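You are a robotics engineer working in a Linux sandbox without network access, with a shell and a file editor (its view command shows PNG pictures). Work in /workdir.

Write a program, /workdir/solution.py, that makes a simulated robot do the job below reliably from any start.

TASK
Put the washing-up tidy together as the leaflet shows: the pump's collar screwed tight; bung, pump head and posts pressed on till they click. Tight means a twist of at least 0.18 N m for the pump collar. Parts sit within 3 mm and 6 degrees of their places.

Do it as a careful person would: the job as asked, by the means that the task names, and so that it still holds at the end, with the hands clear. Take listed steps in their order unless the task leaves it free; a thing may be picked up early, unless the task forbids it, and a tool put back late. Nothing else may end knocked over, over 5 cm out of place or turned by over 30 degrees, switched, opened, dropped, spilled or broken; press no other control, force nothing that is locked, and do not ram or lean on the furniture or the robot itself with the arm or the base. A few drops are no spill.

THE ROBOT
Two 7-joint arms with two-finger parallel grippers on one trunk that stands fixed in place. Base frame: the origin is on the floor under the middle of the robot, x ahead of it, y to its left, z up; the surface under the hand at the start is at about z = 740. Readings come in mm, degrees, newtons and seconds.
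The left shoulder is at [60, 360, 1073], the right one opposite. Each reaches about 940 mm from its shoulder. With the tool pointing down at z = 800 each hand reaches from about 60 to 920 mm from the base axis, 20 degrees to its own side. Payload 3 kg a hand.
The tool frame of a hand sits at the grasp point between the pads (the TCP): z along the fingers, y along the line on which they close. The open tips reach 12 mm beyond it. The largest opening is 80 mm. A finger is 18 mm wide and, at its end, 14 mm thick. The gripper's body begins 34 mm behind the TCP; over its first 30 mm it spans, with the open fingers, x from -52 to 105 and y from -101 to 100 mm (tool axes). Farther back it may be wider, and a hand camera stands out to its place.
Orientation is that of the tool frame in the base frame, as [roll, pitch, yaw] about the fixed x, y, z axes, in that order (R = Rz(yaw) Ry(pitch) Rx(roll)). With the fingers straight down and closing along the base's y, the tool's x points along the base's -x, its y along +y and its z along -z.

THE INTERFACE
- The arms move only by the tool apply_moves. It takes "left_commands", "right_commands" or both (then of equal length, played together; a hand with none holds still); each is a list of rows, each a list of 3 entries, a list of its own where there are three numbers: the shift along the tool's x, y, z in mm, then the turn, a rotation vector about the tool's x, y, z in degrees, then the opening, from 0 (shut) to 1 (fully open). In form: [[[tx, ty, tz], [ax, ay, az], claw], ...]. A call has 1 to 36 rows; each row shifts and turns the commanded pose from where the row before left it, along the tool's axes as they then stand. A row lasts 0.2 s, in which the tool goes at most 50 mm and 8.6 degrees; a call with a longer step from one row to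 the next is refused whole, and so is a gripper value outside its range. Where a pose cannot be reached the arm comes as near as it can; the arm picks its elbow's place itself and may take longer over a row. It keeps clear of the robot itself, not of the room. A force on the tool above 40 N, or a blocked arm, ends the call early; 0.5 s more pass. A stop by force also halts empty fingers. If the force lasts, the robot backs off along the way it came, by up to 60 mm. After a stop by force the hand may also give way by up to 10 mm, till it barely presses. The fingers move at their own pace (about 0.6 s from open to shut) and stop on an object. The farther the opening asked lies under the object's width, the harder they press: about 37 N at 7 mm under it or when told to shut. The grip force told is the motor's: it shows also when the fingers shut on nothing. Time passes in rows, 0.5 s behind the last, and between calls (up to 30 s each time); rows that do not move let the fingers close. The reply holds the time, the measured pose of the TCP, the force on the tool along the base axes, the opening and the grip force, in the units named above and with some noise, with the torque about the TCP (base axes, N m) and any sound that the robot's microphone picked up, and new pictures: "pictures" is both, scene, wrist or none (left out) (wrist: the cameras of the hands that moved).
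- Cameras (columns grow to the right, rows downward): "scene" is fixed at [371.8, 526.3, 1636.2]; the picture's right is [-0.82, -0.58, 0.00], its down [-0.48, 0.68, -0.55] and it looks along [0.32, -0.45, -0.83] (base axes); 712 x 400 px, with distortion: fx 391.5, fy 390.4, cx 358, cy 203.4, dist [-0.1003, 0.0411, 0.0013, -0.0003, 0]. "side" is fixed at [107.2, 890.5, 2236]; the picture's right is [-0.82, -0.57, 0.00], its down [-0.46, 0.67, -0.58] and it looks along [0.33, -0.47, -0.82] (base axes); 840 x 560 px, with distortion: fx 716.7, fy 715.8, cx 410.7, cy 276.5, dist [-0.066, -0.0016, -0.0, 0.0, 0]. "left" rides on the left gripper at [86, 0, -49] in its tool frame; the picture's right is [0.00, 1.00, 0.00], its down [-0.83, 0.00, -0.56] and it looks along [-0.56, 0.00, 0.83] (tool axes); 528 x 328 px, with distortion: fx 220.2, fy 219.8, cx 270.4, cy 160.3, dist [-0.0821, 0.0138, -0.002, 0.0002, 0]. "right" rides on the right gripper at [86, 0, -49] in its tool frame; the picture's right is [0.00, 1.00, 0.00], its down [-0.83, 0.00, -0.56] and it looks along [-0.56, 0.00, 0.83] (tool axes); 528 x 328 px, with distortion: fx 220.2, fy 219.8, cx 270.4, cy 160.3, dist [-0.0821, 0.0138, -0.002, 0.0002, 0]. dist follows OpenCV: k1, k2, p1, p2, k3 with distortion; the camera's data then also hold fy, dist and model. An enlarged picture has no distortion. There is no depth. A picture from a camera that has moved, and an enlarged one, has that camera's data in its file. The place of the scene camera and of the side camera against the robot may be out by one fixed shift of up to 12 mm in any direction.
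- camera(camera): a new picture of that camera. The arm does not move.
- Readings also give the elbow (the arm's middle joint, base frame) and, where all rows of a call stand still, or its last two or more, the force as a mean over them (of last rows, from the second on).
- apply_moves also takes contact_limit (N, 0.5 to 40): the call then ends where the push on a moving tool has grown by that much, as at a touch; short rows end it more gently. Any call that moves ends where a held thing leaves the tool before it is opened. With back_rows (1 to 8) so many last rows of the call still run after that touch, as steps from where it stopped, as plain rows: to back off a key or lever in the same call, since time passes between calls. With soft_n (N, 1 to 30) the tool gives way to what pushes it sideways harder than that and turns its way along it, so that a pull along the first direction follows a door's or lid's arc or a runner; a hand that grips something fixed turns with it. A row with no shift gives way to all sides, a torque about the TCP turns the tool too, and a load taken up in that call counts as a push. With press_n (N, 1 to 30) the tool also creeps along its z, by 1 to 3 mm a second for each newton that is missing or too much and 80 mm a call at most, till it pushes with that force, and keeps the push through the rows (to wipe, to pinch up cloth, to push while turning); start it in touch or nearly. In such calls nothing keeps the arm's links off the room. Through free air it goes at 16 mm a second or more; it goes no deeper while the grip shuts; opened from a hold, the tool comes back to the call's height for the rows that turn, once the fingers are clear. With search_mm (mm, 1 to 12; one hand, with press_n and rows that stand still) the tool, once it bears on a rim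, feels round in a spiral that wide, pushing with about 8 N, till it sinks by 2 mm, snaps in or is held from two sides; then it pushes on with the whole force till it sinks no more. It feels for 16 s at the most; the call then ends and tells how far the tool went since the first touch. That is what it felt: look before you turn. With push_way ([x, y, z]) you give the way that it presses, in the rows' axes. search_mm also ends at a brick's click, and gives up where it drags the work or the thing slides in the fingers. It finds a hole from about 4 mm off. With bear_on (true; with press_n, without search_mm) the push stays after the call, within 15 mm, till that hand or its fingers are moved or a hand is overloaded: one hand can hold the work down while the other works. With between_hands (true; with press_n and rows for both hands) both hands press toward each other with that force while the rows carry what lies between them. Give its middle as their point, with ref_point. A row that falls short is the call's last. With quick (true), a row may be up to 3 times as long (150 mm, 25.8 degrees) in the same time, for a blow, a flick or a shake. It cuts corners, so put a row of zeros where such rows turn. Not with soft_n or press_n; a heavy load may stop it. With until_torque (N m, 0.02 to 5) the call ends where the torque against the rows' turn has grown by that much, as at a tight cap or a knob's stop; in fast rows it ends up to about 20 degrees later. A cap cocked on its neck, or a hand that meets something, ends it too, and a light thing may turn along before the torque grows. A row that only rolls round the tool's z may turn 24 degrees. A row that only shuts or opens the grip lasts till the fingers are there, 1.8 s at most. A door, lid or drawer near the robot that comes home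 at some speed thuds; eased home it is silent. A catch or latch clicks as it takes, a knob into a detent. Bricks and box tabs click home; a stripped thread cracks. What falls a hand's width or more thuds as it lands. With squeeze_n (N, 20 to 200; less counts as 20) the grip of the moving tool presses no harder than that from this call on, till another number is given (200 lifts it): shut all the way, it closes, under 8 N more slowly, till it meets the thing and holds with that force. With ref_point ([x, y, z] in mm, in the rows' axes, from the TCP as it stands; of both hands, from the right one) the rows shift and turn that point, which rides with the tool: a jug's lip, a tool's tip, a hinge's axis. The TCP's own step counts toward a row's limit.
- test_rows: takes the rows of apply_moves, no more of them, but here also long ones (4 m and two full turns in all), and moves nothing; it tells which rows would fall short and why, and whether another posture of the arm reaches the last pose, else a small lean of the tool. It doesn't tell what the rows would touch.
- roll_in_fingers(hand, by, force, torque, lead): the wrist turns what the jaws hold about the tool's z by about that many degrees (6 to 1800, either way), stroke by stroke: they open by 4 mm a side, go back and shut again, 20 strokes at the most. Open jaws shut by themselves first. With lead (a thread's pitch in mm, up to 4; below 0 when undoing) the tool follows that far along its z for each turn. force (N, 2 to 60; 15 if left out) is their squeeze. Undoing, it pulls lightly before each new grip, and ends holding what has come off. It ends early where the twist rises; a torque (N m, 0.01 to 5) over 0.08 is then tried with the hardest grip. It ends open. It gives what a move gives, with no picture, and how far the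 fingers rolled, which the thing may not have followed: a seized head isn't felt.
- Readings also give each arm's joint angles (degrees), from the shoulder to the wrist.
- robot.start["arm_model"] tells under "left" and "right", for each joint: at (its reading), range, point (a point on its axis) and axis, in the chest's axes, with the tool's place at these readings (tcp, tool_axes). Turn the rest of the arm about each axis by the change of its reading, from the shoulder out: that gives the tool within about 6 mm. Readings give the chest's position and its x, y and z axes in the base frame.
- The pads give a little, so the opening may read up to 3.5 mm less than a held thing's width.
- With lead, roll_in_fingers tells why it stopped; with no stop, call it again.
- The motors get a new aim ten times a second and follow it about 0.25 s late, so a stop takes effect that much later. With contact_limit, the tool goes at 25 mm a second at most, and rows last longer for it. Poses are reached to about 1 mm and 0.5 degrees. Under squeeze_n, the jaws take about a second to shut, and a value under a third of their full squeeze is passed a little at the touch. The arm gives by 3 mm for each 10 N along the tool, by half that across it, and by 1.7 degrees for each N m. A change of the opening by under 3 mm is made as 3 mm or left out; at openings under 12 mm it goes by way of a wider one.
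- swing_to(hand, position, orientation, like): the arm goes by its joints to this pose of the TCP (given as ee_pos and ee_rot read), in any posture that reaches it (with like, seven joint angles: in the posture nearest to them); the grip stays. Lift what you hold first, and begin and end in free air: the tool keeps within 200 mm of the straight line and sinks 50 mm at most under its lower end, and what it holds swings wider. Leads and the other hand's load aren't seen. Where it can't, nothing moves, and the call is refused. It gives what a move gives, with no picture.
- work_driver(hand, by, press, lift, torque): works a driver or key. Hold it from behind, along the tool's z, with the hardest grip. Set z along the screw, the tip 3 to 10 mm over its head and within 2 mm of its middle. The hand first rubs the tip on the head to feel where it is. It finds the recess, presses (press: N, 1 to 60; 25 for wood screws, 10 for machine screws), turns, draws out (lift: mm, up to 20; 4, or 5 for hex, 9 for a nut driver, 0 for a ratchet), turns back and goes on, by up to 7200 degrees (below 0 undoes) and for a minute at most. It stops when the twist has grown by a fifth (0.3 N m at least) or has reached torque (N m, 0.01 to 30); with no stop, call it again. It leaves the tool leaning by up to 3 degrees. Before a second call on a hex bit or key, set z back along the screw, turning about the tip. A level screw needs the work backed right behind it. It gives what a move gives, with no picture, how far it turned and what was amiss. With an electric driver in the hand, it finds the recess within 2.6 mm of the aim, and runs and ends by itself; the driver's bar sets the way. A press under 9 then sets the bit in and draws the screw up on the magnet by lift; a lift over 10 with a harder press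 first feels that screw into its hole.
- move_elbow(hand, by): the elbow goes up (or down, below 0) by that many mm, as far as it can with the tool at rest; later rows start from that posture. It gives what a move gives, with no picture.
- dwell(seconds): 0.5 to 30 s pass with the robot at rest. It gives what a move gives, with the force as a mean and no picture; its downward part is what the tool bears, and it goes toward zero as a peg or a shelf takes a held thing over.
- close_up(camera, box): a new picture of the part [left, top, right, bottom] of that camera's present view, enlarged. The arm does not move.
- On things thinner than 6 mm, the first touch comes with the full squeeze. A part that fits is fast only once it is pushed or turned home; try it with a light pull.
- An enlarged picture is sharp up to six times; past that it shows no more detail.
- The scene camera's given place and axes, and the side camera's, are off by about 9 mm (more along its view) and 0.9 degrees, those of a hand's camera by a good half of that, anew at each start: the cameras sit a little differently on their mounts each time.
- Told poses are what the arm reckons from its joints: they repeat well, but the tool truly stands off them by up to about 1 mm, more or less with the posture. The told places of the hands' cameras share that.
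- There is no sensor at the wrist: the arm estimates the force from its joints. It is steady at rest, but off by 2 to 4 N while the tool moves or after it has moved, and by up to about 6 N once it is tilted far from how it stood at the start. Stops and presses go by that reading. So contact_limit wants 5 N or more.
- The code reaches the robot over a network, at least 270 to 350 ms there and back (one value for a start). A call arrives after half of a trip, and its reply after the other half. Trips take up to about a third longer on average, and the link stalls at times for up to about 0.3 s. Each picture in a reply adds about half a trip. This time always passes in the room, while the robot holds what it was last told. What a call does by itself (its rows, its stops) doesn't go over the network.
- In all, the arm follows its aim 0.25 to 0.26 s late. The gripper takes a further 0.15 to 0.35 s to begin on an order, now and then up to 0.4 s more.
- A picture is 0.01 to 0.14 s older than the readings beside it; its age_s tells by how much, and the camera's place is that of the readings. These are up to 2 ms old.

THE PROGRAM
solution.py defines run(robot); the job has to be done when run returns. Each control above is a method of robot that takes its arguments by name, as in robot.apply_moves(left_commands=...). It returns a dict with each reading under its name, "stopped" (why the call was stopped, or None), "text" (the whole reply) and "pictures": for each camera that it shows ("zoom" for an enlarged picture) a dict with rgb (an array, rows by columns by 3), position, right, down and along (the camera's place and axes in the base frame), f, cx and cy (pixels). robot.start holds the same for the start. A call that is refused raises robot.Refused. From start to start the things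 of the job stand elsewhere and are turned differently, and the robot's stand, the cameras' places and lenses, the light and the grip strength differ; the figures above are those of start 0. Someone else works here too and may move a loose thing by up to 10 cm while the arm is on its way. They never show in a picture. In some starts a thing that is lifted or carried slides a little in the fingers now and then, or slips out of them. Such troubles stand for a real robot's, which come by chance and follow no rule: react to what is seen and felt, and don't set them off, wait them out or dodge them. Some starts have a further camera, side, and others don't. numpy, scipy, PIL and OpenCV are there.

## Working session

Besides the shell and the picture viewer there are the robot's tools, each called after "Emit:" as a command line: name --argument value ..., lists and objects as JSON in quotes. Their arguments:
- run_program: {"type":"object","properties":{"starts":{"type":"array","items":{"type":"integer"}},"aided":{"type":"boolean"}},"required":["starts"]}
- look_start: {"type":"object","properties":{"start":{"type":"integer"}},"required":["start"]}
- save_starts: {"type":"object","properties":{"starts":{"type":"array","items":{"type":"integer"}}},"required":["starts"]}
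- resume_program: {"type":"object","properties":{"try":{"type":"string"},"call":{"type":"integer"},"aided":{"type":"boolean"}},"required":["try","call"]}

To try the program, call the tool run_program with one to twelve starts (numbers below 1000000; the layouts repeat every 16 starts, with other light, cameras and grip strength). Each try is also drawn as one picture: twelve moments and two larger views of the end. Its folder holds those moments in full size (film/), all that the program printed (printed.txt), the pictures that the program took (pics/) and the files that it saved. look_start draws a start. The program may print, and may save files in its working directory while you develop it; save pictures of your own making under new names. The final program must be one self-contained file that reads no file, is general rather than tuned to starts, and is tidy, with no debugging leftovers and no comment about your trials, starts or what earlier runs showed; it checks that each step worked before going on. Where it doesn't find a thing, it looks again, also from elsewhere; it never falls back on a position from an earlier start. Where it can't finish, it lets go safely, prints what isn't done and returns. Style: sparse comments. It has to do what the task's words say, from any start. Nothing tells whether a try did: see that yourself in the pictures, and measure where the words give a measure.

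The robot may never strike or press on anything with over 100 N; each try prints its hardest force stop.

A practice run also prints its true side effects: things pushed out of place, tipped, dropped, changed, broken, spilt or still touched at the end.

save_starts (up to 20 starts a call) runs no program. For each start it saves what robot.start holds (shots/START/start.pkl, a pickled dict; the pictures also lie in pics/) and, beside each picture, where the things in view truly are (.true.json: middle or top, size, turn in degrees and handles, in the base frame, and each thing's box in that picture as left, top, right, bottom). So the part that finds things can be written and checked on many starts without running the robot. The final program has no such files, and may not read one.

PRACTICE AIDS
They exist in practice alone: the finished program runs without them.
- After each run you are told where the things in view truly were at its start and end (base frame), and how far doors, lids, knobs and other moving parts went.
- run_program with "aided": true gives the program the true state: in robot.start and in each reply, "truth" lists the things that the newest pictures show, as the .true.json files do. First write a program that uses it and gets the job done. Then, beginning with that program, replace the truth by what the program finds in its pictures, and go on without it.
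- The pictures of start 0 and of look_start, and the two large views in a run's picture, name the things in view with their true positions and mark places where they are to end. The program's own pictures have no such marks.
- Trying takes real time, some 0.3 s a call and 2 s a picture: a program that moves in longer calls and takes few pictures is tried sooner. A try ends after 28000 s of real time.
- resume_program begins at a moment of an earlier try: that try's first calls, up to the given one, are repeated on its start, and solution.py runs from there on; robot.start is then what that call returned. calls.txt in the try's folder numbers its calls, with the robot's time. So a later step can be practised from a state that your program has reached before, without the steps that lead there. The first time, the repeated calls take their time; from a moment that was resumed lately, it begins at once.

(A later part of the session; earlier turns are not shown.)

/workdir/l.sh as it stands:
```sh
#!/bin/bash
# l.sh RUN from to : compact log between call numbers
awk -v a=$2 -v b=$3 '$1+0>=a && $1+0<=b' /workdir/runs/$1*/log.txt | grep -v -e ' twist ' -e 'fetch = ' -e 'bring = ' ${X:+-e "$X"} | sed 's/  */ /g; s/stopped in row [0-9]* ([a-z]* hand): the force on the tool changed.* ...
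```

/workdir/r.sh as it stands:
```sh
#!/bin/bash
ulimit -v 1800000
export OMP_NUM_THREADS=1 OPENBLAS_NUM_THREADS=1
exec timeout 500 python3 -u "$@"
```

```bash
cd /workdir && cat src/b_models.py; cat sv.py
```

```text
# ---------------------------------------------------------------- the kit and the hand

def walls(x, y, thick, z, frame=np.eye(4)):
    return ([Box((-x, x), (s * (y - thick), s * y), z, frame=frame) for s in (1, -1)]
            + [Box((s * (x - thick), s * x), (-y, y), z, frame=frame) for s in (1, -1)])


def socket(x, y, top, mouth):
    return Lathe([(8.85, FLOOR), (8.85, top), (mouth, top), (4.3, top - 1.3), (4.3, FLOOR)], shift(x, y))


def channel(x, side):
    at = shift(x, ROW)
    cheeks = [Box((s * 2.55, s * 5.25), (side * 25.1, side * 34.3), (FLOOR, 36.6), frame=at) for s in (1, -1)]
    return cheeks + [Box((-5.25, 5.25), (side * 31.7, side * 34.3), (FLOOR, 36.6), frame=at)]


def tray(x, y, *fixtures):
    return Shape(Box((-x, x), (-y, y), (0, 5)), *walls(x, y, 3, (4, 8.5)), *fixtures)


FLOOR, ROW, WELL, SLOT, RING, BOSS = 13.0, -12.0, -88.0, 25.0, 88.0, (105.0, 42.0)

BASE = Shape(
    Box((-127, 127), (-58.6, 58.6), (0, FLOOR), 1.5), *walls(128.95, 58.95, 2.7, (FLOOR - 1, 18)),
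    *walls(31.45, 31.45, 2.7, (FLOOR, 34.4), shift(WELL, ROW)),
    *[solid for x in (-SLOT, SLOT) for side in (1, -1) for solid in channel(x, side)],
    socket(-BOSS[0], BOSS[1], 26.5, 4.6), socket(*BOSS, 26.5, 4.6), socket(0, ROW, 20.7, 5.3),
    Lathe([(29.9, FLOOR), (29.9, 23.9), (26.65, 23.9), (26.65, FLOOR)], shift(RING, ROW)))
FLASK = Shape(
    Box((-28.1, 28.1), (-28.1, 28.1), (0, 83), 5.8), Lathe([(13.8, 83), (13.8, 95.8), (8.7, 95.8), (8.7, 83)]),
    *[Box((-18, 18), (28.05, 28.15), (35.5, 65.6), frame=turn("z", a)) for a in (0, 90, 180, 270)])
BUNG = Shape(Lathe([(0, 0), (3, 0), (4, 1), (4, 7), (9, 7), (9, 10), (7, 10), (7, 24.6), (6, 25.9), (0, 25.9)]))
TUBE = Shape(Lathe([(0, 0), (2.9, 0), (2.9, 45.5), (7.8, 53), (7.8, 82), (13.55, 82), (13.55, 85.1), (7.5, 85.1),
                    (7.5, 105), (6.45, 106), (4, 106), (4, 118.7), (2.8, 120), (0, 120)]))
COLLAR = Shape(Lathe([(14.5, 15), (14.5, 0), (18, 0), (18, 16.9), (17, 18), (8.1, 18), (8.1, 15), (14.5, 15)]))
HEAD = Shape(
    Lathe([(0, 13), (4.3, 13), (4.3, 0), (8.7, 0), (8.7, 16.3), (12.9, 16.3), (12.9, 26), (10.9, 28), (0, 28)]),
    rod(3.4, 10, 29.3, shift(z=22) @ turn("x", 90)), rod(3.4, 1, 9.5, shift(0, -29.3, 22) @ turn("x", 128)))
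CUP = Shape(Lathe([(0, 0), (26, 0), (26, 77.7), (23, 77.7), (23, 3), (0, 3)]))
DIVIDER = Shape(Box((-6, 6), (-31, 31), (52, 64), 4), Box((-1.9, 1.9), (-31.1, 31.1), (0, 53)))
POST = Shape(Lathe([(0, 0), (2.5, 0), (4, 1.5), (4, 12), (6.45, 12), (6.45, 148.4), (4, 148.4), (4, 161.3), (2.3, 163),
                    (0, 163)]))
BAR = Shape(Box((-118, 118), (-9, 9), (0, 12)),
            *[Lathe([(4.8, 12.02), (4.8, -0.02)], shift(s * BOSS[0])) for s in (1, -1)])
# Where the trays' holders keep the parts that cannot stand alone.
HOLDERS = {"pump tray": {"tube": [shift(50, 76, 9)]},
           "rail tray": {"post": [shift(x, 95, 5) for x in (30, 85)], "divider": [shift(x, -15, 5) for x in (-40, 40)],
                         "bar": [shift(0, -100, 12)]}}
PUMP_TRAY = tray(105, 115, Lathe([(12.4, 5), (12.4, 91), (8.5, 91), (8.5, 5)], shift(50, 76)),
                 Lathe([(7.5, 5), (7.5, 13), (4.5, 13), (4.5, 5)], shift(69, -28)), rod(3.8, 5, 15, shift(5, -38)))
RAIL_TRAY = tray(127.5, 125, *[rod(8.5, 5, 19, shift(x, 95)) for x in (30, 85)],
                 *[Box((x - 5.5, x + 5.5), (y - 5, y + 5), (5, 17)) for x in (-40, 40) for y in (-45, 15)],
                 *[Box((x - 4, x + 4), (-115, -85), (5, 12)) for x in (-62, 62)])
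LEAFLET = Shape(Box((-210, 210), (0, 3), (0, 297), frame=shift(0, -96, 1) @ turn("x", -27)))
WALL = Shape(Box((-900, 900), (98, 99), (0, 400)))

DOWN = turn("y", 180)
MOUNT = shift(86, 0, -49) @ turn("y", -34.2) @ turn("z", 90)
PALM = Shape(Box((-23, 23), (-103, 103), (-112, -34), 5), Box((-53, -22), (-16, 16), (-84, -42)),
             Box((75, 114), (-16, 16), (-89, -47)), Box((20, 80), (-9, 9), (-104, -68)),
             rod(46, -260, -105), Box((-22, 22), (-92, 92), (-170, -112)))
FOREARM = Shape(rod(72, -72, 260))


@functools.lru_cache(None)
def fingers(opening):
    y = opening / 2
    return Shape(*[Box((-half, half), (s * (y + inner), s * (y + outer)), z) for s in (1, -1)
                   for half, inner, outer, z in ((9.3, 0, 14.5, (-9, 12.3)), (10, 9, 20, (-17, -8)),
                                                 (10.5, 13, 25, (-26, -16)), (11, 10, 28, (-36, -25)))])


def reach_past(pitch):
    """How far the fingertips reach past the TCP along a line at this angle to the fingers."""
    return 12.3 * abs(np.cos(np.radians(pitch))) + 9.3 * abs(np.sin(np.radians(pitch)))


def holds(width, height, pitches, sink=99, at=np.eye(4), cost=0.0):
    """Tool poses that close along y on the z axis at a height, with the fingertips at most sink past that axis."""
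    found = []
    for pitch in {sign * p for p in pitches for sign in (1, -1)}:
        back = max(0, reach_past(90 - pitch) - sink) * np.sign(pitch)
        found.append((at @ shift(-back, 0, height) @ turn("y", -pitch) @ DOWN, width, cost))
    return found


def askew(width, height, pitches, sink, skew):
    """Holds that close at a slant to the z axis, for a thing that lies too far away to be taken squarely."""
    wide = (width + 18.6 * np.sin(np.radians(skew))) / np.cos(np.radians(skew))
    return [grip for s in (1, -1) for grip in holds(wide, 0, pitches, sink, shift(z=height) @ turn("x", s * skew), 10)]


def resting(shape, R):
    """A shape's pose when it lies turned by R with its middle over the origin."""
    x, y, _ = apply(R, shape.middle)
    return shift(-x, -y, -apply(R, shape.corners)[:, 2].min()) @ R


def pinches(shape, R, yaws=range(0, 360, 15), tips=2.2, cost=1):
    """Holds from every side on a small thing that lies turned by R."""
    found, rest = [], resting(shape, R)
    for yaw, pitch in itertools.product(yaws, (0, 22, -22, 42)):
        across = apply(turn("z", -yaw) @ rest, shape.corners)[:, 1]
        at = turn("z", yaw) @ shift(0, (across.max() + across.min()) / 2, tips + reach_past(pitch))
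        askew = abs(np.sin(np.radians(2 * yaw)))
        found.append((inv(rest) @ at @ turn("y", pitch) @ DOWN, np.ptp(across), cost + askew))
    return found


class Kind:
    """A sort of thing: how it looks, which turns leave it the same, how it may lie and where it can be held.

    One that stands can be set down upright; one that is let go tipped falls onto its side."""

    def __init__(self, name, shape, colour, vivid, fold, lies=(), grips=(), guesses=4, stands=True, tipped=()):
        self.name, self.shape, self.colour, self.vivid, self.fold = name, shape, colour, vivid, fold
        self.twins = np.array([turn("z", 360 * k / fold) for k in range(fold)])
        self.rests = [resting(shape, R) for R in (np.eye(4), *lies)]
        self.laid, self.tipped = self.rests[0 if stands else 1:], [resting(shape, R) for R in tipped]
        self.grips, self.guesses = grips, guesses
        self.thinnest = min((width for _, width, _ in grips), default=0)

    def yaws(self, rest):
        span = 360 / self.fold if abs(self.rests[rest][2, 2]) > 0.99 else 360
        radius = np.hypot(*apply(self.rests[rest], self.shape.corners)[:, :2].T).max()
        return spread(np.radians(span) * max(radius, 22), 11) * span

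    def at_rest(self, T):
        return any(abs(angle(T[:3, 2], UP) - angle(rest[:3, 2], UP)) < 1.5 for rest in self.rests)

    def nearest(self, goal, T):
        """The goal, turned about its z as near to T as the symmetry allows."""
        yaw = heading((inv(goal) @ T)[:, 0])
        return goal @ turn("z", yaw if self.fold == ROUND else yaw - wrap(yaw, 360 / self.fold))


ROUND = 24
ON_SIDE, OVER, ACROSS = turn("x", 90), turn("x", 180), turn("z", 90)
ASIDE = [turn("y", s * 80) @ turn("z", s * 20) for s in (1, -1)]
STEEP, SLANT, LYING = (0, 10, 20, 30), (45,), (70, 90, 110)
KINDS = {kind.name: kind for kind in (
    Kind("base", BASE, "green", 1.0, 1, grips=[
        *[grip for yaw in (0, 180) for x in (-SLOT, SLOT)
          for grip in holds(68.6, 33, (0,), at=shift(x, ROW) @ turn("z", yaw))
          + holds(68.6, 35, (10, 20), at=shift(x, ROW) @ turn("z", yaw))],
        *[grip for yaw in (0, 180) for grip in holds(63, 33, (0, 15), at=shift(WELL, ROW) @ turn("z", yaw), cost=4)]]),
    Kind("leaflet", LEAFLET, "white", 1.0, 1),
    Kind("pump tray", PUMP_TRAY, "tan", 0.4, 1, guesses=3),
    Kind("rail tray", RAIL_TRAY, "tan", 0.4, 1, guesses=3),
    Kind("flask", FLASK, "amber", 1.0, 4, [ON_SIDE],
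         holds(56, 72, STEEP) + holds(56, 68, (40, 50), 5) + holds(56, 72, (45, 55), 0, cost=3)
         + holds(56, 45, LYING, cost=1) + holds(56, 20, LYING, cost=4) + holds(56, 70, LYING, cost=4)
         + holds(56, 14, (130, 145), 3, cost=5) + askew(56, 24, (132,), 0, 24) + askew(56, 59, (48,), 0, 24)
         + [grip for yaw in range(0, 90, 10) for pitch in (25, 40, 50, 60)
            for grip in holds(27.6, 85.5 + reach_past(pitch), (pitch,), at=turn("z", yaw), cost=3)]),
    Kind("cup", CUP, "white", 0.6, ROUND, [ON_SIDE, OVER],
         holds(52, 62, STEEP + SLANT + (60,)) + holds(52, 13, (120, 135, 160, 180))
         + askew(52, 22, (132,), 3, 26) + askew(52, 56, (48,), 3, 26)
         + [grip for z in (15, 39, 63) for grip in holds(52, z, LYING, cost=abs(z - 39) / 10)]),
    Kind("divider", DIVIDER, "white", 0.6, 2, [turn("y", 86)],
         [grip for y in (0, -18, 18) for grip in holds(11.5, 59, STEEP + SLANT, at=shift(y=y) @ ACROSS, cost=abs(y) / 9)]
         + holds(62, 55, STEEP, cost=1) + holds(62, 56, (39, 58), 4.5, cost=3)
         + holds(62, 52, (66, 86, 106), 4.2, cost=3) + pinches(DIVIDER, turn("y", 86), (90, 270), 1.1, 8), stands=False),
    Kind("tube", TUBE, "white", 0.6, ROUND, [turn("x", 83)],
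         holds(14.6, 100, (0, 10)) + holds(14.6, 102, (20, 30)) + holds(14.6, 102, (36, 45, 56, 83), 12)
         + holds(15.6, 66, (63, 83, 103), 9) + holds(5.8, 30, (83,), 5, cost=5) + holds(15.6, 66, (125,), 6, cost=5)
         + askew(15.6, 68, (45, 125), 5, 42), stands=False),
    Kind("collar", COLLAR, "gold", 1.0, ROUND, [ON_SIDE, OVER],
         holds(36, 18.5, STEEP) + holds(36, 13, SLANT + (60,), cost=2) + holds(36, 17.5, SLANT) + holds(36, 9, LYING)
         + holds(36, 1, (131, 160, 180)) + pinches(COLLAR, ON_SIDE, (0, 180), 9), tipped=[turn("x", 106)]),
    Kind("head", HEAD, "black", 1.0, 1, [OVER, *ASIDE],
         [grip for yaw in (-30, -15, 0, 15, 30) for side in (90, 270)
          for grip in holds(26, 23, STEEP + SLANT, at=turn("z", side + yaw), cost=abs(yaw) / 20)]
         + [grip for yaw in (-20, 0, 20, 160, 180, 200) for grip in holds(17.4, 3, (50, 60, 80, 128), 7.5, turn("z", yaw), 2)]
         + [grip for yaw in range(0, 360, 30) for grip in holds(17.4, 3, (180,), at=turn("z", yaw), cost=2)]
         + [grip for R in ASIDE for grip in pinches(HEAD, R, (90, 270), cost=5)],
         tipped=[turn("y", 104), turn("y", -104)]),
    Kind("bung", BUNG, "red", 1.0, ROUND, [turn("x", 96.5), OVER],
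         holds(14, 24, (0, 10)) + holds(14, 26, (20, 30)) + holds(14, 24.5, (48,), 5.5)
         + holds(18, 5, (135, 180), 7, cost=3) + pinches(BUNG, turn("x", 96.5)),
         guesses=6, stands=False, tipped=[turn("x", 118)]),
    Kind("post", POST, "steel", 0.2, ROUND, [ON_SIDE],
         holds(13, 139, STEEP) + holds(13, 135, SLANT + (62,), 5) + holds(13, 28, (118, 135), 5)
         + askew(13, 125, (50,), 4.5, 42) + askew(13, 38, (130,), 4.5, 42)
         + [grip for z in range(32, 140, 25) for grip in holds(13, z, LYING, 5, cost=abs(z - 82) / 8)],
         guesses=10, stands=False),
    Kind("bar", BAR, "bamboo", 0.3, 2, [ON_SIDE],
         [grip for x in (-42, -60, -80, 0, 40, 80) for z in (9, 13.7, 16.5)
          for grip in holds(18, z, (0, 10, 20, 35), at=shift(x), cost=abs(x + 42) / 10 + z / 8)],
         guesses=10))}
TRAYS, PARTS = list(KINDS.values())[2:4], list(KINDS.values())[4:]
import sys,glob,cv2,numpy as np
d=glob.glob(f'/workdir/runs/{sys.argv[1]}*')[0]; ims=[cv2.imread(f'{d}/v{int(n):03d}.png') for n in sys.argv[2:]]
ims=[i for i in ims if i is not None]; cols=2 if len(ims)<=4 else 3
if cols==3: ims=[cv2.resize(i,None,fx=.8,fy=.8,interpolation=cv2.INTER_AREA) for i in ims]
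while len(ims)%cols: ims.append(ims[0]*0)
cv2.imwrite('/workdir/v/a.png',np.vstack([np.hstack(ims[i:i+cols]) for i in range(0,len(ims),cols)]))
```

```bash
cd /workdir && cat src/c_vision.py; ./r.sh sv.py 040_start20 129 130 134 137 138 139 142 143 146
```

```text
# ---------------------------------------------------------------- fitting shapes to pictures

# Middle and width of each colour's tone, relative to the table's.
COLOURS = {
    "wood": ((0, 0.02, 0), (0.06, 0.1, 1.0)), "tan": ((-0.11, -0.12, 0.1), (0.055, 0.085, 0.9)),
    "green": ((-0.55, -0.3, -0.9), (0.22, 0.22, 0.95)), "red": ((0.9, -0.15, -0.5), (0.47, 0.4, 1.2)),
    "amber": ((0.26, 0.2, -0.7), (0.17, 0.42, 1.0)), "gold": ((0.02, 0.62, -0.3), (0.17, 0.42, 1.0)),
    "white": ((-0.23, -0.36, 0.4), (0.1, 0.15, 0.75)), "black": ((-0.17, -0.28, -1.1), (0.16, 0.25, 0.75)),
    "bamboo": ((-0.01, 0.12, -0.1), (0.08, 0.12, 0.9)), "steel": ((-0.15, -0.22, -0.1), (0.12, 0.2, 0.7))}


def tone(rgb):
    """Log red over green, log green over blue, and log brightness."""
    return np.log(rgb + 6) @ np.float32([[1, 0, 1 / 3], [-1, 1, 1 / 3], [0, -1, 1 / 3]])


def tinted(tones, colour):
    middle, width = np.float32(COLOURS[colour])
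    d = ((tones - middle) / width) ** 2
    return np.exp(-(d * d) @ np.ones(3, np.float32))


class View:
    """An enlarged picture of a hand's camera, with what was in front of the scene when it was taken."""
    BINS = 8

    def __init__(self, picture, lens, screens):
        u, _, vt = np.linalg.svd(np.c_[picture["right"], picture["down"], picture["along"]])
        self.told, self.lens, self.screens = pose(u @ vt, picture["position"]), lens, screens
        self.f, self.centre = picture["f"], np.array([picture["cx"], picture["cy"]]) - 0.5
        self.rgb = np.ascontiguousarray(picture["rgb"], np.uint8)
        self.size = np.array(self.rgb.shape[1::-1])
        self.maps = {}

    @property
    def camera(self):
        return self.told @ step(self.lens.offset)

    def image(self):
        return cv2.GaussianBlur(self.rgb.astype(np.float32), (0, 0), 0.7)

    def edges(self):
        """Per pixel: the strength of a thinned edge, and the direction across it."""
        smooth = cv2.GaussianBlur(self.image, (0, 0), 0.7)
        gx, gy = cv2.Sobel(smooth, -1, 1, 0) / 8, cv2.Sobel(smooth, -1, 0, 1) / 8
        a, b, c = (gx * gx).mean(2), (gx * gy).mean(2), (gy * gy).mean(2)
        way = 0.5 * np.arctan2(2 * b, a - c)
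        strength = np.sqrt(np.hypot(a - c, 2 * b)) * np.sqrt(110 / (smooth.mean(2) + 20))
        low = max(1.0, 2.5 * np.percentile(strength, 35))
        dx, dy = (np.int16(50 * strength * g(way)) for g in (np.cos, np.sin))
        return strength * (cv2.Canny(dx, dy, 50 * low, 90 * low, L2gradient=True) > 0), way

    def edge_distance(self):
        """For each direction, the distance in quarter pixels to the nearest edge that runs that way."""
        strength, way = self.edges
        runs = [(strength > 0) & (np.abs(wrap(way * self.BINS / np.pi - k, self.BINS)) < 1) for k in range(self.BINS)]
        return np.uint8([np.minimum(4 * cv2.distanceTransform(np.uint8(~run), cv2.DIST_L2, 3), 255) for run in runs])

    def outside(self, hulls, margin):
        """A mask of the pixels that lie a margin away from some convex bodies."""
        mask = np.ones(self.rgb.shape[:2], np.uint8)
        for hull in hulls:
            if apply(inv(self.camera), hull)[:, 2].min() > 10:
                cv2.fillConvexPoly(mask, cv2.convexHull(np.int32(self.project(hull))), 0)
        return cv2.erode(mask, np.ones((2 * margin + 1,) * 2))

    def unscreened(self):
        return self.outside([apply(T, hull) for shape, T in self.screens for hull in shape.hulls], 7)

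    def evidence(self, cue, clutter):
        """A blurred map of a colour, or of edges that could be upright or, off the clutter, level at twice a heading."""
        blur = 2.0 * self.f / (self.camera[2, 3] - TABLE)
        if cue == "seen":
            return np.float32(self.unscreened)
        if cue in COLOURS:
            return cv2.GaussianBlur(tinted(tone(self.image) - self.lens.wood, cue), (0, 0), blur / 2) * self.unscreened
        strength, way = self.edges
        v, u = np.nonzero(strength * self.unscreened * self.outside([] if cue == "upright" else clutter, 4))
        across = np.c_[np.cos(way[v, u]), np.sin(way[v, u])]
        n = unit(np.c_[across, -((np.c_[u, v] - self.centre) * across).sum(1) / self.f]) @ self.camera[:3, :3].T
        twice = 2 * np.arctan2(n[:, 0], -n[:, 1])
        worth = {"cos": np.cos(twice), "sin": np.sin(twice), "upright": 1.3 * np.exp(-(n[:, 2] / 0.1) ** 2) - 0.3}[cue]
        out = np.zeros_like(strength)
        out[v, u] = worth * strength[v, u] / (strength[v, u] + 4)
        return cv2.GaussianBlur(out, (0, 0), blur) * np.float32(2.5 * blur)

    def support(self, blur):
        """How much nearer to an edge each pixel is than its neighbours are on the whole."""
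        if blur not in self.maps:
            near = np.float32(120 * np.exp(-0.5 * (np.arange(256) / 4 / blur) ** 2))[self.edge_distance]
            span = (int(8 * blur) + 9,) * 2
            self.maps[blur] = np.int8([m - 0.7 * cv2.blur(m, span) for m in near])
        return self.maps[blur]

    def project(self, points, camera=None):
        q = apply(inv(self.camera if camera is None else camera), points)
        return q[..., :2] / np.maximum(q[..., 2:], 1e-3) * self.f + self.centre

    def inside(self, uv, margin=4):
        return ((uv >= margin) & (uv < self.size - 1 - margin)).all(-1)

    def hidden(self, points, others=()):
        eye, out = self.camera[:3, 3], np.zeros(len(points), bool)
        rays = unit(points - eye)
        for shape, T in [*self.screens, *others]:
            to = apply(T, shape.middle) - eye
            near = np.flatnonzero(~out & (to @ to - np.maximum(rays @ to, 0) ** 2 < shape.reach ** 2))
            if len(near):
                out[near] = shape.hides(apply(inv(T), eye), apply(inv(T), points[near]), 1.0)
        return out

    def outline(self, shape, T, others, count):
        """The edges of a shape that should show: world points, pixels and normals in the picture."""
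        eye = apply(inv(T), self.camera[:3, 3])
        pitch = max(3 * np.linalg.norm(eye - shape.middle) / self.f, shape.length / count)
        points, tangents = shape.edges(eye, pitch)
        points, tangents = apply(T, points), tangents @ T[:3, :3].T
        uv = self.project(points)
        keep = np.flatnonzero(self.inside(uv))
        keep = keep[~self.hidden(points[keep], others)]
        along = unit(self.project(points[keep] + 0.1 * tangents[keep]) - uv[keep])
        return points[keep], uv[keep], np.c_[-along[:, 1], along[:, 0]]

    def bin(self, normals):
        return np.round(np.arctan2(normals[:, 1], normals[:, 0]) * self.BINS / np.pi).astype(int) % self.BINS

    def flow(self, points, frame):
        """Pixels per mm and per degree as the points move with a frame: points by 2 by 6."""
        uv = self.project(points)
        local = apply(inv(frame), points)
        return np.stack([self.project(apply(frame @ nudge, local)) - uv for nudge in NUDGES], -1) / 1e-3

    def nearest_edge(self, uv, normals, span):
        """Offsets along the normals to the best edge within the span, and how clear each is."""
        offsets = np.arange(-span - 1.5, span + 1.6, 0.5)
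        along, profile = np.c_[-normals[:, 1], normals[:, 0]], 0
        for side in (-1.5, -0.5, 0.5, 1.5):
            at = np.float32(uv[:, None] + offsets[:, None] * normals[:, None] + side * along[:, None])
            profile = profile + cv2.remap(self.image, at, None, cv2.INTER_CUBIC, borderMode=cv2.BORDER_REPLICATE) / 4
        slope = np.linalg.norm(profile[:, 2:] - profile[:, :-2], axis=2)
        before, peak, after, offsets = slope[:, :-2], slope[:, 1:-1], slope[:, 2:], offsets[2:-2]
        worth = ((peak >= after) & (peak > before)) * peak / (peak + 8) * np.exp(-0.5 * (offsets / (0.6 * span)) ** 2)
        best = np.arange(len(uv)), worth.argmax(1)
        a, b, c = before[best], peak[best], after[best]
        clear = (worth[best] > 0) * np.clip((b - 2) / 8, 0, 1)
        return (offsets[best[1]] + 0.25 * (a - c) / np.minimum(a - 2 * b + c, -1e-6)) * (clear > 0), clear

    def match(self, shape, T, others=(), play=0):
        """The share of the shape's edges that the picture bears out, within some pixels' play, and their count."""
        _, uv, normals = self.outline(shape, T, others, 400)
        (u, v), bins = np.round(uv).astype(int).T, self.bin(normals)
        near = [np.count_nonzero(self.edge_distance[bins, v + dv, u + du] < 6) * (1 - 0.03 * np.hypot(du, dv))
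                for du, dv in itertools.product(range(-play, play + 1), repeat=2)]
        return max(near) / max(len(uv), 1), len(uv)

    def backing(self, shape, T, others, play=0):
        """Edge points that are borne out less those that are not, to compare poses that show unequal outlines."""
        share, count = self.match(shape, T, others, play)
        return (share - 0.4) * count

    def likelier(self, shape, T, rival, others, margin=12):
        return rival if self.backing(shape, rival, others) > self.backing(shape, T, others) + margin else T


NUDGES = [step(d) for d in 1e-3 * np.eye(6)]
SAMPLES = np.random.default_rng(0).uniform(-1, 1, (4000, 6))
SAMPLES[0] = 0


def hunt(views, shape, T, frame, doubt, others):
    """Coarse to fine search for the pose whose outline lies on edges; doubt is the range along and about the frame."""
    doubt = np.array(doubt, float)
    held, reach, total = inv(frame) @ T, doubt.copy(), np.zeros(6)
    for count in (3000, 1000, 600, 400, 400, 400):
        here = frame @ step(total)
        tries = SAMPLES[:count] * reach
        score, blurs = -0.02 * (((total + tries) / doubt) ** 2).sum(1), []
        for view in views:
            points, uv, normals = view.outline(shape, here @ held, others, 170)
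            if len(uv) < 8:
                continue
            flow = view.flow(points, here)
            travel = np.sqrt(((flow * reach) ** 2).sum((1, 2)).mean())
            blurs.append(1.2 * 2 ** int(np.clip(np.log2(travel / 5), 0, 3)))
            moved = (uv + 0.5).astype(np.float32) + np.float32(tries @ flow.reshape(-1, 6).T).reshape(count, -1, 2)
            u, v = np.moveaxis(np.clip(moved.astype(int), 0, view.size - 1), -1, 0)
            score += view.support(blurs[-1])[view.bin(normals), v, u].sum(1) / 120 / (len(uv) + 30)
        total += tries[score.argmax()]
        reach *= 0.45
        if count < 1000 and max(blurs, default=0) < 1.3:
            break
    return frame @ step(total) @ held


def polish(views, shape, T, frame, prior, sigma, others=(), lenses=(), spans=(3, 2, 2)):
    """Least squares on the edges, drawn toward a prior pose by sigma; the given lenses' offsets are fitted too."""
    held = inv(frame) @ prior
    weights = np.concatenate([sigma] + [lens.SIGMA for lens in lenses]) ** -2.0
    for span in spans:
        here = T @ inv(held)
        H = np.diag(weights)
        g = -weights * np.concatenate([unstep(inv(frame) @ here)] + [lens.offset for lens in lenses])
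        for view in views:
            points, uv, normals = view.outline(shape, T, others, 900)
            if len(uv) < 8:
                continue
            offsets, clear = view.nearest_edge(uv, normals, span)
            J = np.zeros((len(uv), len(g)))
            J[:, :6] = np.einsum("nij,ni->nj", view.flow(points, here), normals)
            if view.lens in lenses:
                k = 6 + 6 * lenses.index(view.lens)
                J[:, k:k + 6] = -np.einsum("nij,ni->nj", view.flow(points, view.camera), normals)
            scale = max(0.6, span / 3.5)
            # Neighbouring points share their errors, and the shapes are true to about a quarter of a millimetre.
            noise = max(scale, 0.25 * view.f / np.linalg.norm(points.mean(0) - view.camera[:3, 3]))
            w = clear / (1 + (offsets / scale) ** 2) ** 2 / noise ** 2 * min(0.15, 25 / len(uv))
            H += J.T @ (J * w[:, None])
            g += J.T @ (w * offsets)
        change = np.linalg.solve(H, g)
        T = here @ step(change[:6]) @ held
        for k, lens in enumerate(lenses):
            lens.offset = lens.offset + change[6 + 6 * k:12 + 6 * k]
    return T


def fit(views, shape, T, doubt, others=(), frame=None):
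    """The pose within the doubt of T that fits the views best."""
    if frame is None:
        frame = shift(*apply(T, shape.middle))
    return polish(views, shape, hunt(views, shape, T, frame, doubt, others), frame, T, np.array(doubt) / 2, others)


def swivel(view, shape, T, others):
    """The pose, turned about its own z where that fits a picture clearly better."""
    best = max((T @ turn("z", yaw) for yaw in range(-60, 61, 2)), key=lambda P: view.backing(shape, P, others, 1))
    best = polish([view], shape, best, best, best, np.array([0.5, 0.5, 0.5, 0.3, 0.3, 4]), others)
    return view.likelier(shape, T, best, others, 5)


def upended(shape, T):
    return T @ shift(z=shape.corners[:, 2].max()) @ turn("x", 180)


class Lens:
    """What is learnt about a hand's camera: how it sits off its told place, and how the table looks in it."""
    SIGMA = np.array([4, 4, 4, 0.5, 0.5, 0.5])

    def __init__(self):
        self.offset = np.zeros(6)
        self.wood = None


def calibrate(views, T, doubt, least):
    """Fits the base and the offsets of both cameras, from the least count of views each; returns its pose, or None."""
    seen = []
    for view in views:
        own = fit([view], BASE, T, doubt)
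        share, count = view.match(BASE, own)
        if share > 0.42 and count > 60:
            points, uv, _ = view.outline(BASE, own, (), 100)
            seen.append((view, apply(inv(own), points), uv))
    views = [view for view, _, _ in seen]
    lenses = [lens for lens, count in collections.Counter(view.lens for view in views).items() if count >= least]
    if len(lenses) < 2:
        return None
    frame, prior, sigma = shift(*T[:2, 3], TABLE), flat(T), np.array([20, 20, 0.3, 0.1, 0.1, 5])
    before = np.concatenate([np.zeros(6)] + [lens.offset for lens in lenses])

    def placed(x):
        for k, lens in enumerate(lenses):
            lens.offset = x[6 + 6 * k:12 + 6 * k]
        return frame @ step(x[:6]) @ inv(frame) @ prior

    def misfit(x):
        B = placed(x)
        errors = [(view.project(apply(B, local)) - uv).ravel() * 2 / len(uv) ** 0.5 for view, local, uv in seen]
        return np.concatenate(errors + [x / np.concatenate([sigma] + [lens.SIGMA for lens in lenses])])

    T = placed(least_squares(misfit, before, loss="soft_l1", max_nfev=15).x)
    T = polish(views, BASE, T, frame, prior, sigma, lenses=lenses)
    if np.percentile([view.match(BASE, T)[0] for view in views], 15) > 0.5:
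        return flat(T)
    placed(before)
    return None
```

View /workdir/v/a.png

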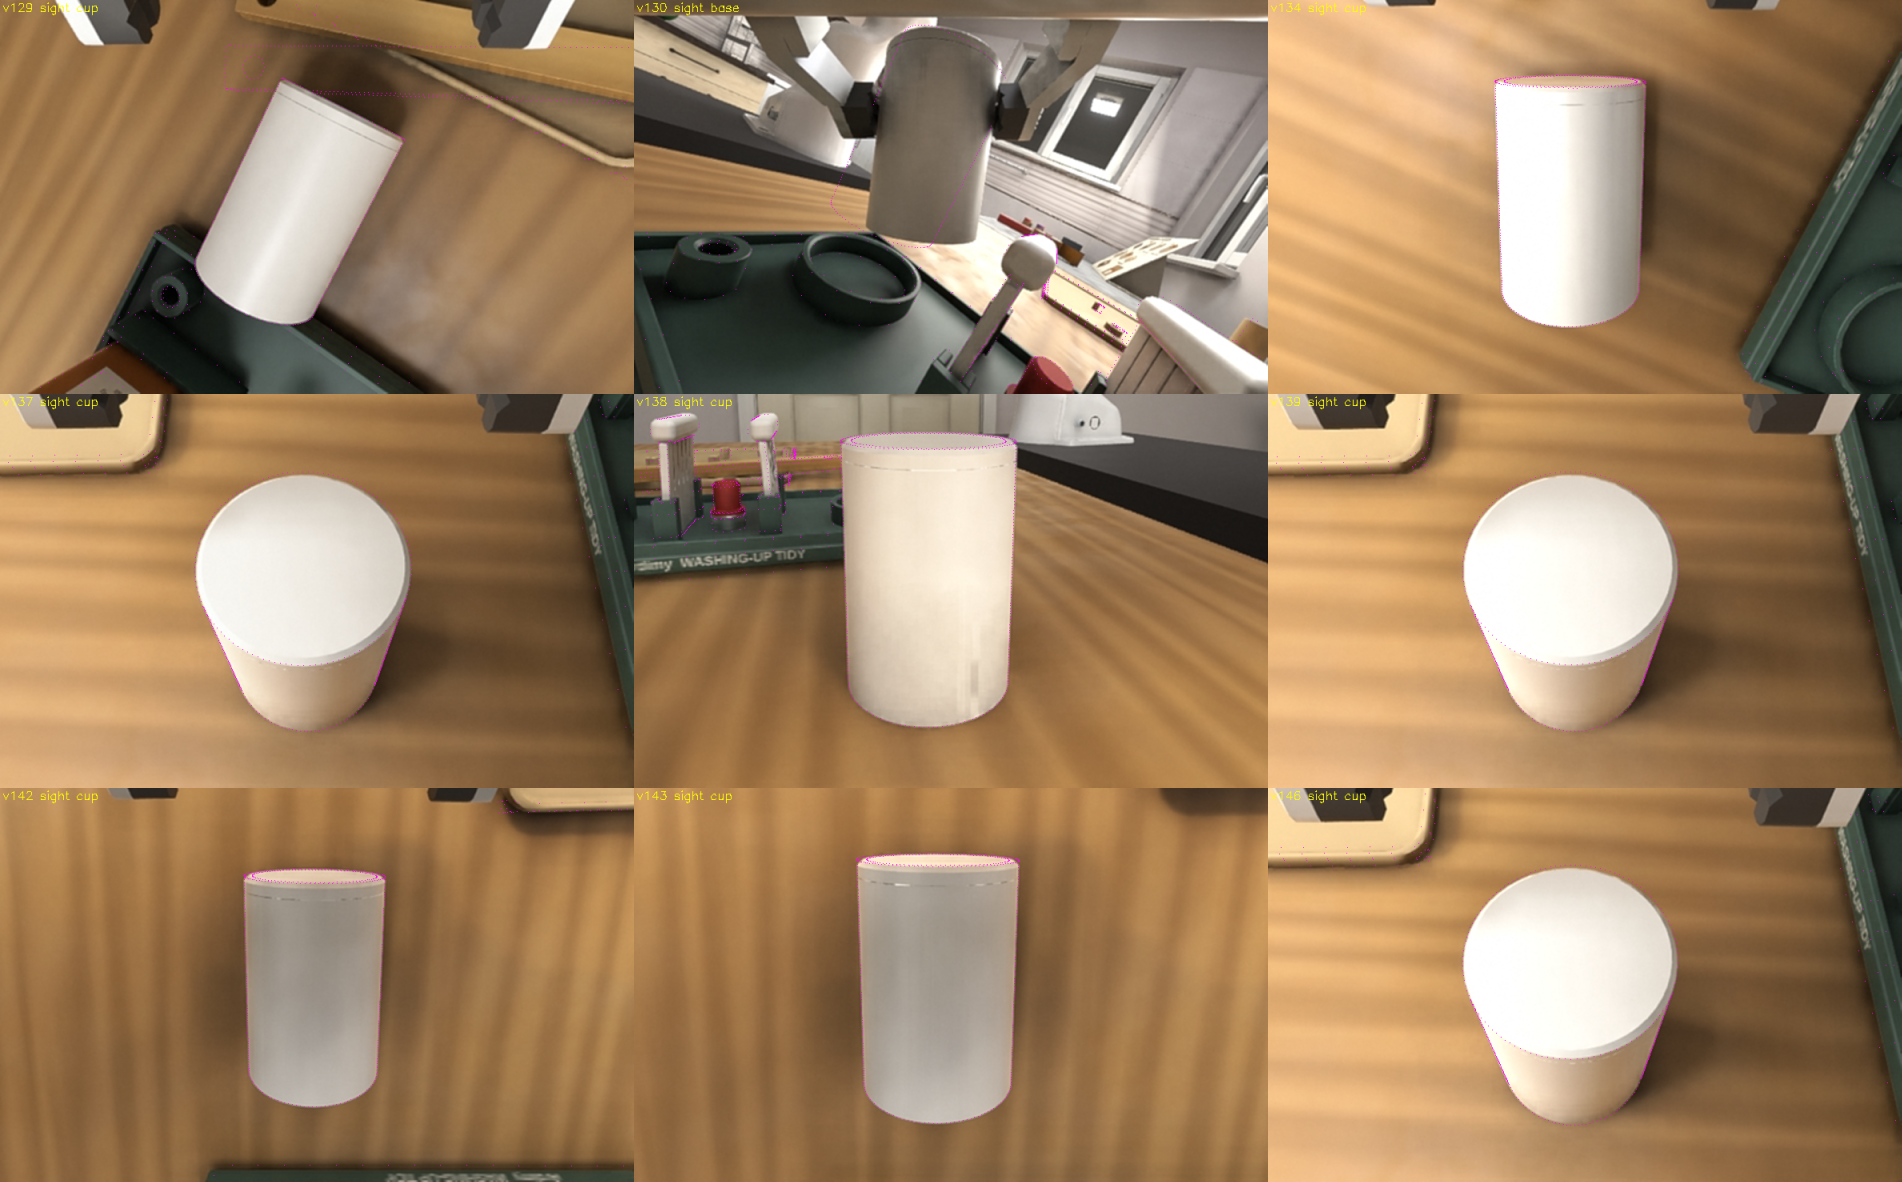

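```bash
cd /workdir && X='~ apply' ./l.sh 040_start27 688 918 200 | head -140
```

```text
689 1430 pick = None w 12.1 j [ -8 49 19 73 -9 53 -43] 
689 1430 insert right post
689 1430 bring right (<534.0 206.9 754.5 t0.0 y-90.4>) 36
691 1437 DROPPED post <707.2 -71.4 1022.2 t9.3 y-112.3>
691 1437 TROUBLE the post slipped out of the fingers
691 1437 seek post<707.7 -72.6 882.3 t0.7 y22.6>
697 1446 search = (1.00 <714.6 -97.1 751.8 t88.1 y-146.4>) post [5s]
697 1446 fit_part 8
697 1446 fetch post
697 1446 fitting = (Move(5.6 right w13 <814.4 -210.3 884.0 t10.0 y-139.1> -> <534.0 206.9 754.5 t0.0 y14.6>) True) 
697 1446 fitting = (Move(15.6 right w13 <639.8 15.6 757.7 t29.9 y-56.4> -> <534.0 206.9 754.5 t0.0 y-135.4>) True) 
697 1446 pick post<814.4 -210.3 745.0 t0.0 y-79.1> Move(5.6 right w13 <814.4 -210.3 884.0 t10.0 y-139.1> -> <534.0 206.9 754.5 t0.0 y14.6>)
700 1456 refit post 0.87/0.71 moved [-1.1 2.6 0. -0. -0. -0. ]
700 1456 sight = True post<816.8 -208.7 745.0 t0.0 y-79.1> truth-est [-0.8 -1.3 0.5] tilt 0 dyaw 0.1 
709 1472 pick = None w 12.1 j [ -2 48 18 76 -10 50 -26] 
709 1472 insert right post
709 1472 bring right (<534.0 206.9 754.5 t0.0 y-90.4>) 36
712 1479 inspect = v122 post<532.9 207.0 790.8 t0.2 y-90.5> held [-0. 0.2 0.1 0. 0.1 0. ] m 0.86 truth-est [-1. -0.6 0.7] tilt 0 dyaw 0.5 
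712 1479 refit base 0.74/0.75 moved [ 0.4 -0.2 0. 0. 0. 0.2]
712 1479 sight = True base<491.2 101.7 740.0 t0.0 y-90.2> truth-est [-0.2 -0.7 -0.5] tilt 0 dyaw 0.2 
719 1490 press right 2.96 28
721 1495 press = True 
721 1495 insert = True 
723 1498 secure 8
724 1498 height = -0.75 post<533.5 206.7 753.7 t0.1 y-90.5> m 0.95 truth-est [-0.6 -0.7 0.8] tilt 0 dyaw 0.5 
724 1498 fit_part = True [3s]
724 1498 fit_part 9
724 1498 fetch post
724 1498 fitting = (Move(11.8 right w13 <639.8 15.6 757.7 t29.9 y-56.4> -> <532.9 -3.4 754.5 t0.0 y-120.2>) True) 
724 1498 pick post<714.6 -97.1 751.8 t88.1 y-146.4> Move(11.8 right w13 <639.8 15.6 757.7 t29.9 y-56.4> -> <532.9 -3.4 754.5 t0.0 y-120.2>)
727 1507 refit post 0.58/0.48 moved [-3.6 0.7 4.2 0.2 -0.2 0. ]
727 1507 sight = True post<715.2 -91.7 752.4 t87.9 y-146.6> truth-est [0.6 0.7 1.6] tilt 94 dyaw -1.4 
736 1522 pick = None w 11.5 j [ 29 53 14 83 -50 59 -54] 
736 1522 insert right post
736 1522 bring right (<532.9 -3.4 754.5 t0.0 y-90.2>) 36
738 1526 DROPPED post <600.4 9.4 861.0 t12.9 y-46.3>
738 1526 TROUBLE the post slipped out of the fingers
738 1526 seek post<662.8 -74.5 775.5 t55.1 y-135.0>
746 1543 search = (0.90 <532.8 197.4 757.4 t1.9 y7.5>) post [4s]
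746 1543 fit_part 9
746 1543 fetch post
746 1543 fitting = (Move(1.8 left w13 <532.6 202.0 896.3 t1.9 y97.5> -> <532.9 -3.4 754.5 t0.0 y-0.2>) True) [3s]
746 1543 pick post<532.8 197.4 757.4 t1.9 y7.5> Move(1.8 left w13 <532.6 202.0 896.3 t1.9 y97.5> -> <532.9 -3.4 754.5 t0.0 y-0.2>)
749 1555 refit post 0.90/0.48 moved [ 1.8 -0.1 -0.2 -2. -0.2 -0. ]
749 1555 sight = True post<534.5 197.6 757.3 t3.9 y7.5> truth-est [-0.8 2.9 -2.6] tilt 0 dyaw -7.5 
758 1571 pick = None w 12.1 j [ -1 5 19 139 2 34 -67] 
758 1571 insert left post
758 1571 bring left (<532.9 -3.4 754.5 t0.0 y-90.2>) 36
761 1577 inspect = v128 post<553.4 10.8 792.0 t9.3 y-45.2> held [ 2.6 28. -0.4 10.9 -0.9 -0.1] m 0.80 truth-est [-1. -0.8 -0.4] tilt 10 dyaw 0.2 
761 1577 refit base 0.16/0.30 moved [ 2.6 -1.7 0. 0. 0. -0.6]
761 1577 sight = False base<491.2 101.7 740.0 t0.0 y-90.2> truth-est [ -44.2 -128.7 19.5] tilt 10 dyaw -47.8 
761 1577 TROUBLE the base is not where it was
761 1577 seek base<491.2 101.7 740.0 t0.0 y-90.2>
769 1595 search = (0 None) base [6s]
769 1595 survey
772 1612 swing [-111.6, 66.5, 118.9, 132.3, -53.6, 93.5, 27.7] [-6.1, -22.6, -9.2, 137.6, -4.0, 64.7, -12.8]
772 1612 ~ swing [ 470.1 -479.3 1099.7] F [-1.7, -0.8, 0.4] T 0.23 w 79.7 
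808 1642 refit leaflet 0.89/0.72 moved [ 1.9 -0.1 0. -0. 0. -0.1]
808 1642 search = (0 None) base [16s]
808 1642 search = (0.82 <749.2 462.7 740.0 t0.0 y-93.4>) pump tray [6s]
808 1642 search = (0 None) pump tray 
808 1642 search = (0.95 <717.0 -197.9 740.0 t0.0 y-79.0>) rail tray [4s]
808 1642 search = (1.12 <621.8 -217.4 752.0 t5.4 y102.4>) bar [3s]
808 1642 survey = None 
808 1642 fit_part 9
808 1642 insert left post
808 1642 bring left (<532.9 -3.4 754.5 t0.0 y-90.2>) 36
811 1682 inspect = v155 post<543.7 7.8 792.2 t5.6 y-45.0> held [ 1.3 43.2 2.3 16.9 -0.5 0. ] m 0.74 truth-est [ 0.6 1. -0.3] tilt 10 dyaw 6.0 
811 1682 refit base 0.15/0.21 moved [1.1 2.9 0. 0. 0. 1.1]
811 1682 sight = False base<491.2 101.7 740.0 t0.0 y-90.2> truth-est [ 15.8 -192.7 20.5] tilt 10 dyaw 0.2 
811 1682 TROUBLE the base is not where it was
811 1682 seek base<491.2 101.7 740.0 t0.0 y-90.2>
819 1699 search = (0 None) base [4s]
819 1699 survey
859 1742 refit leaflet 0.88/0.70 moved [-1.1 0.7 0. -0. 0. -0.5]
859 1742 search = (0 None) base [15s]
859 1742 search = (0.91 <748.2 461.2 740.0 t0.0 y-94.3>) pump tray [5s]
859 1742 search = (0.89 <716.9 -198.1 740.0 t0.0 y-79.1>) rail tray [4s]
859 1742 search = (0 None) rail tray 
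859 1742 search = (1.22 <643.3 -309.9 751.2 t2.4 y129.1>) bar [5s]
859 1742 survey = None 
859 1742 fit_part 9
859 1742 insert left post
859 1742 bring left (<532.9 -3.4 754.5 t0.0 y-90.2>) 36
864 1784 inspect = v182 post<538.7 7.5 791.7 t4.6 y-15.4> held [ 3. 54.9 5.8 21.5 -1.2 -0.1] m 0.76 truth-est [-0.6 -0.8 0. ] tilt 10 dyaw 4.4 
864 1784 refit base 0.17/0.40 moved [ 0.3 -0.9 0. 0. 0. -0.6]
864 1784 sight = False base<491.2 101.7 740.0 t0.0 y-90.2> truth-est [ 50.8 -200.7 21.5] tilt 10 dyaw 23.2 
864 1784 TROUBLE the base is not where it was
864 1784 seek base<491.2 101.7 740.0 t0.0 y-90.2>
872 1802 search = (0 None) base [6s]
872 1802 survey
910 1844 refit leaflet 0.87/0.75 moved [ 2.1 2.9 0. -0. -0. -0.1]
910 1844 search = (0 None) base [14s]
910 1844 search = (0.85 <752.6 464.8 740.0 t0.0 y-94.8>) pump tray [5s]
910 1844 search = (0 None) pump tray 
910 1844 search = (0.91 <717.2 -197.8 740.0 t0.0 y-79.1>) rail tray [5s]
910 1844 search = (1.18 <647.1 -316.8 750.4 t2.3 y132.0>) bar [4s]
910 1844 survey = None 
910 1844 fit_part 9
910 1844 fetch post
910 1844 set_down left (<705.0 171.5 746.5 t90.0 y0.0> <664.2 160.6 746.5 t90.0 y30.0> <634.4 130.8 746.5 t90.0 y60.0> <623.5 90.0 746.5 t90.0 y90.0>)
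910 1844 bring left (<705.0 171.5 746.5 t90.0 y0.0> <664.2 160.6 746.5 t90.0 y30.0> <634.4 130.8 746.5 t90.0 y60.0> <623.5 90.0 746.5 t90.0 y90.0>) 32
910 1844 TROUBLE the post cannot be put down as it is held
910 1844 set_down left (<705.0 90.0 741.6 t40.6 y89.0> <705.0 90.0 741.6 t40.6 y134.0> <705.0 90.0 741.6 t40.6 y179.0> <705.0 90.0 741.6 t40.6 y-136.0>)
910 1844 bring left (<705.0 90.0 741.6 t40.6 y89.0> <705.0 90.0 741.6 t40.6 y134.0> <705.0 90.0 741.6 t40.6 y179.0> <705.0 90.0 741.6 t40.6 y-136.0>) 32
912 1878 TROUBLE the left arm fell short of its aim
912 1878 fit_part 9
912 1878 fetch post
912 1878 set_down left (<705.0 171.5 746.5 t90.0 y0.0> <664.2 160.6 746.5 t90.0 y30.0> <634.4 130.8 746.5 t90.0 y60.0> <623.5 90.0 746.5 t90.0 y90.0>)
912 1878 bring left (<705.0 171.5 746.5 t90.0 y0.0> <664.2 160.6 746.5 t90.0 y30.0> <634.4 130.8 746.5 t90.0 y60.0> <623.5 90.0 746.5 t90.0 y90.0>) 32
912 1878 TROUBLE the post cannot be put down as it is held
912 1878 set_down left (<705.0 90.0 741.6 t40.5 y89.1> <705.0 90.0 741.6 t40.5 y134.1> <705.0 90.0 741.6 t40.5 y179.1> <705.0 90.0 741.6 t40.5 y-135.9>)
912 1878 bring left (<705.0 90.0 741.6 t40.5 y89.1> <705.0 90.0 741.6 t40.5 y134.1> <705.0 90.0 741.6 t40.5 y179.1> <705.0 90.0 741.6 t40.5 y-135.9>) 32
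916 1884 inspect = v209 post<497.6 386.8 771.0 t39.8 y-1.3> held [ 3. 54.9 5.8 21.5 -1.2 -0.1] m 0.10 truth-est [ 9.8 -27.7 2.4] tilt 18 dyaw 6.3 
917 1887 TROUBLE the left arm was stopped: stopped in row 4 (left hand): the force on the tool passed its limit at 42 N (the readings are from after the stop); the commanded pose is now the measured o
917 1887 fit_part 9
917 1887 fetch post
917 1887 set_down left (<705.0 171.5 746.5 t90.0 y0.0> <664.2 160.6 746.5 t90.0 y30.0> <634.4 130.8 746.5 t90.0 y60.0> <623.5 90.0 746.5 t90.0 y90.0>)
917 1887 bring left (<705.0 171.5 746.5 t90.0 y0.0> <664.2 160.6 746.5 t90.0 y30.0> <634.4 130.8 746.5 t90.0 y60.0> <623.5 90.0 746.5 t90.0 y90.0>) 32
917 1887 TROUBLE the post cannot be put down as it is held
917 1887 set_down left (<705.0 90.0 741.6 t39.9 y-1.3> <705.0 90.0 741.6 t39.9 y43.7> <705.0 90.0 741.6 t39.9 y88.7> <705.0 90.0 741.6 t39.9 y133.7>)
917 1887 bring left (<705.0 90.0 741.6 t39.9 y-1.3> <705.0 90.0 741.6 t39.9 y43.7> <705.0 90.0 741.6 t39.9 y88.7> <705.0 90.0 741.6 t39.9 y133.7>) 32
```

```bash
cd /workdir && for f in runs/*/log.txt; do if ! grep -q DROPPED $f; then grep -B4 'TROUBLE.*slipped' $f | sed 's/  */ /g' | cut -c1-190 | grep -e 'pick =' -e bring -e slipped -e 'left the' -e inspect | sed "s|^|$(basename $(dirname $f)) |"; grep -A1 'TROUBLE.*slipped' $f | grep seek | sed 's/  */ /g'; fi; done | head -70; ls runs | wc -l; for f in runs/*/log.txt; do grep -q DROPPED $f || echo -n "$(basename $(dirname $f)) "; done
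```

```text
016_start16  73 135 bring left (<555.0 165.0 739.5 t0.0 y0.0> <555.0 165.0 739.5 t0.0 y30.0> <555.0 165.0 739.5 t0.0 y60.0> <555.0 165.0 739.5 t0.0 y90.0>) 24
016_start16  75 136 ~ apply [ 478.7 -105. 799.4] F [0.1, -0.5, 0.7] T 0.12 w 0.0 stopped in row 1 (left hand): the held thing left the tool; the comman
016_start16  75 136 TROUBLE the base slipped out of the fingers
022_start22  212 380 bring left (<638.5 88.4 767.0 t0.0 y164.7>) 94
022_start22  214 385 ~ apply [693.3 221.7 965.7] F [-1.0, 2.5, -1.4] T -0.02 w 0.0 thud stopped in row 21 (left hand): the held thing left the tool; the comma
022_start22  214 385 TROUBLE the tube slipped out of the fingers
 214 385 seek tube<694.1 221.7 865.7 t0.4 y-56.4>
034_start31  132 216 pick = None w 23.9 j [ 9 33 -14 122 32 28 -109] 
034_start31  132 216 bring left (<623.6 281.1 750.1 t83.5 y31.7>) 24
034_start31  134 222 ~ apply [633.7 275.3 781.6] F [-0.5, -1.0, 0.2] T 0.03 w 0.0 stopped in row 26 (left hand): the held thing left the tool; the comma
034_start31  134 222 TROUBLE the bung slipped out of the fingers
 134 222 seek bung<624.5 285.1 775.2 t84.0 y28.2>
034_start48  481 949 bring right (<530.9 -79.1 903.0 t0.0 y-90.3>) 26.50
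034_start48  483 951 ~ apply [645.6 -62.6 836.3] F [0.3, 0.2, 1.7] T -0.11 w 0.0 stopped in row 5 (right hand): the held thing left the tool; the comma
034_start48  483 951 TROUBLE the bar slipped out of the fingers
034_start48  501 981 ~ apply [664. -52.1 775.9] F [0.3, -1.6, 1.3] T -0.19 w 0.0 stopped in row 7 (right hand): the held thing left the tool; the comma
034_start48  501 981 TROUBLE the bar slipped out of the fingers
 483 951 seek bar<683.9 -46.2 822.1 t1.1 y-156.5>
 501 981 seek bar<705.8 -46.2 762.2 t0.3 y8.0>
66
013_start24 014_start24 015_start16 015_start17 015_start18 015_start19 015_start20 015_start24 016_start16 016_start17 016_start18 016_start19 022_start16 022_start20 022_start21 022_start22 022_start23 022_start25 033_start28 033_start29 034_start28 034_start30 034_start31 034_start48 034_start53 034_start54 
```

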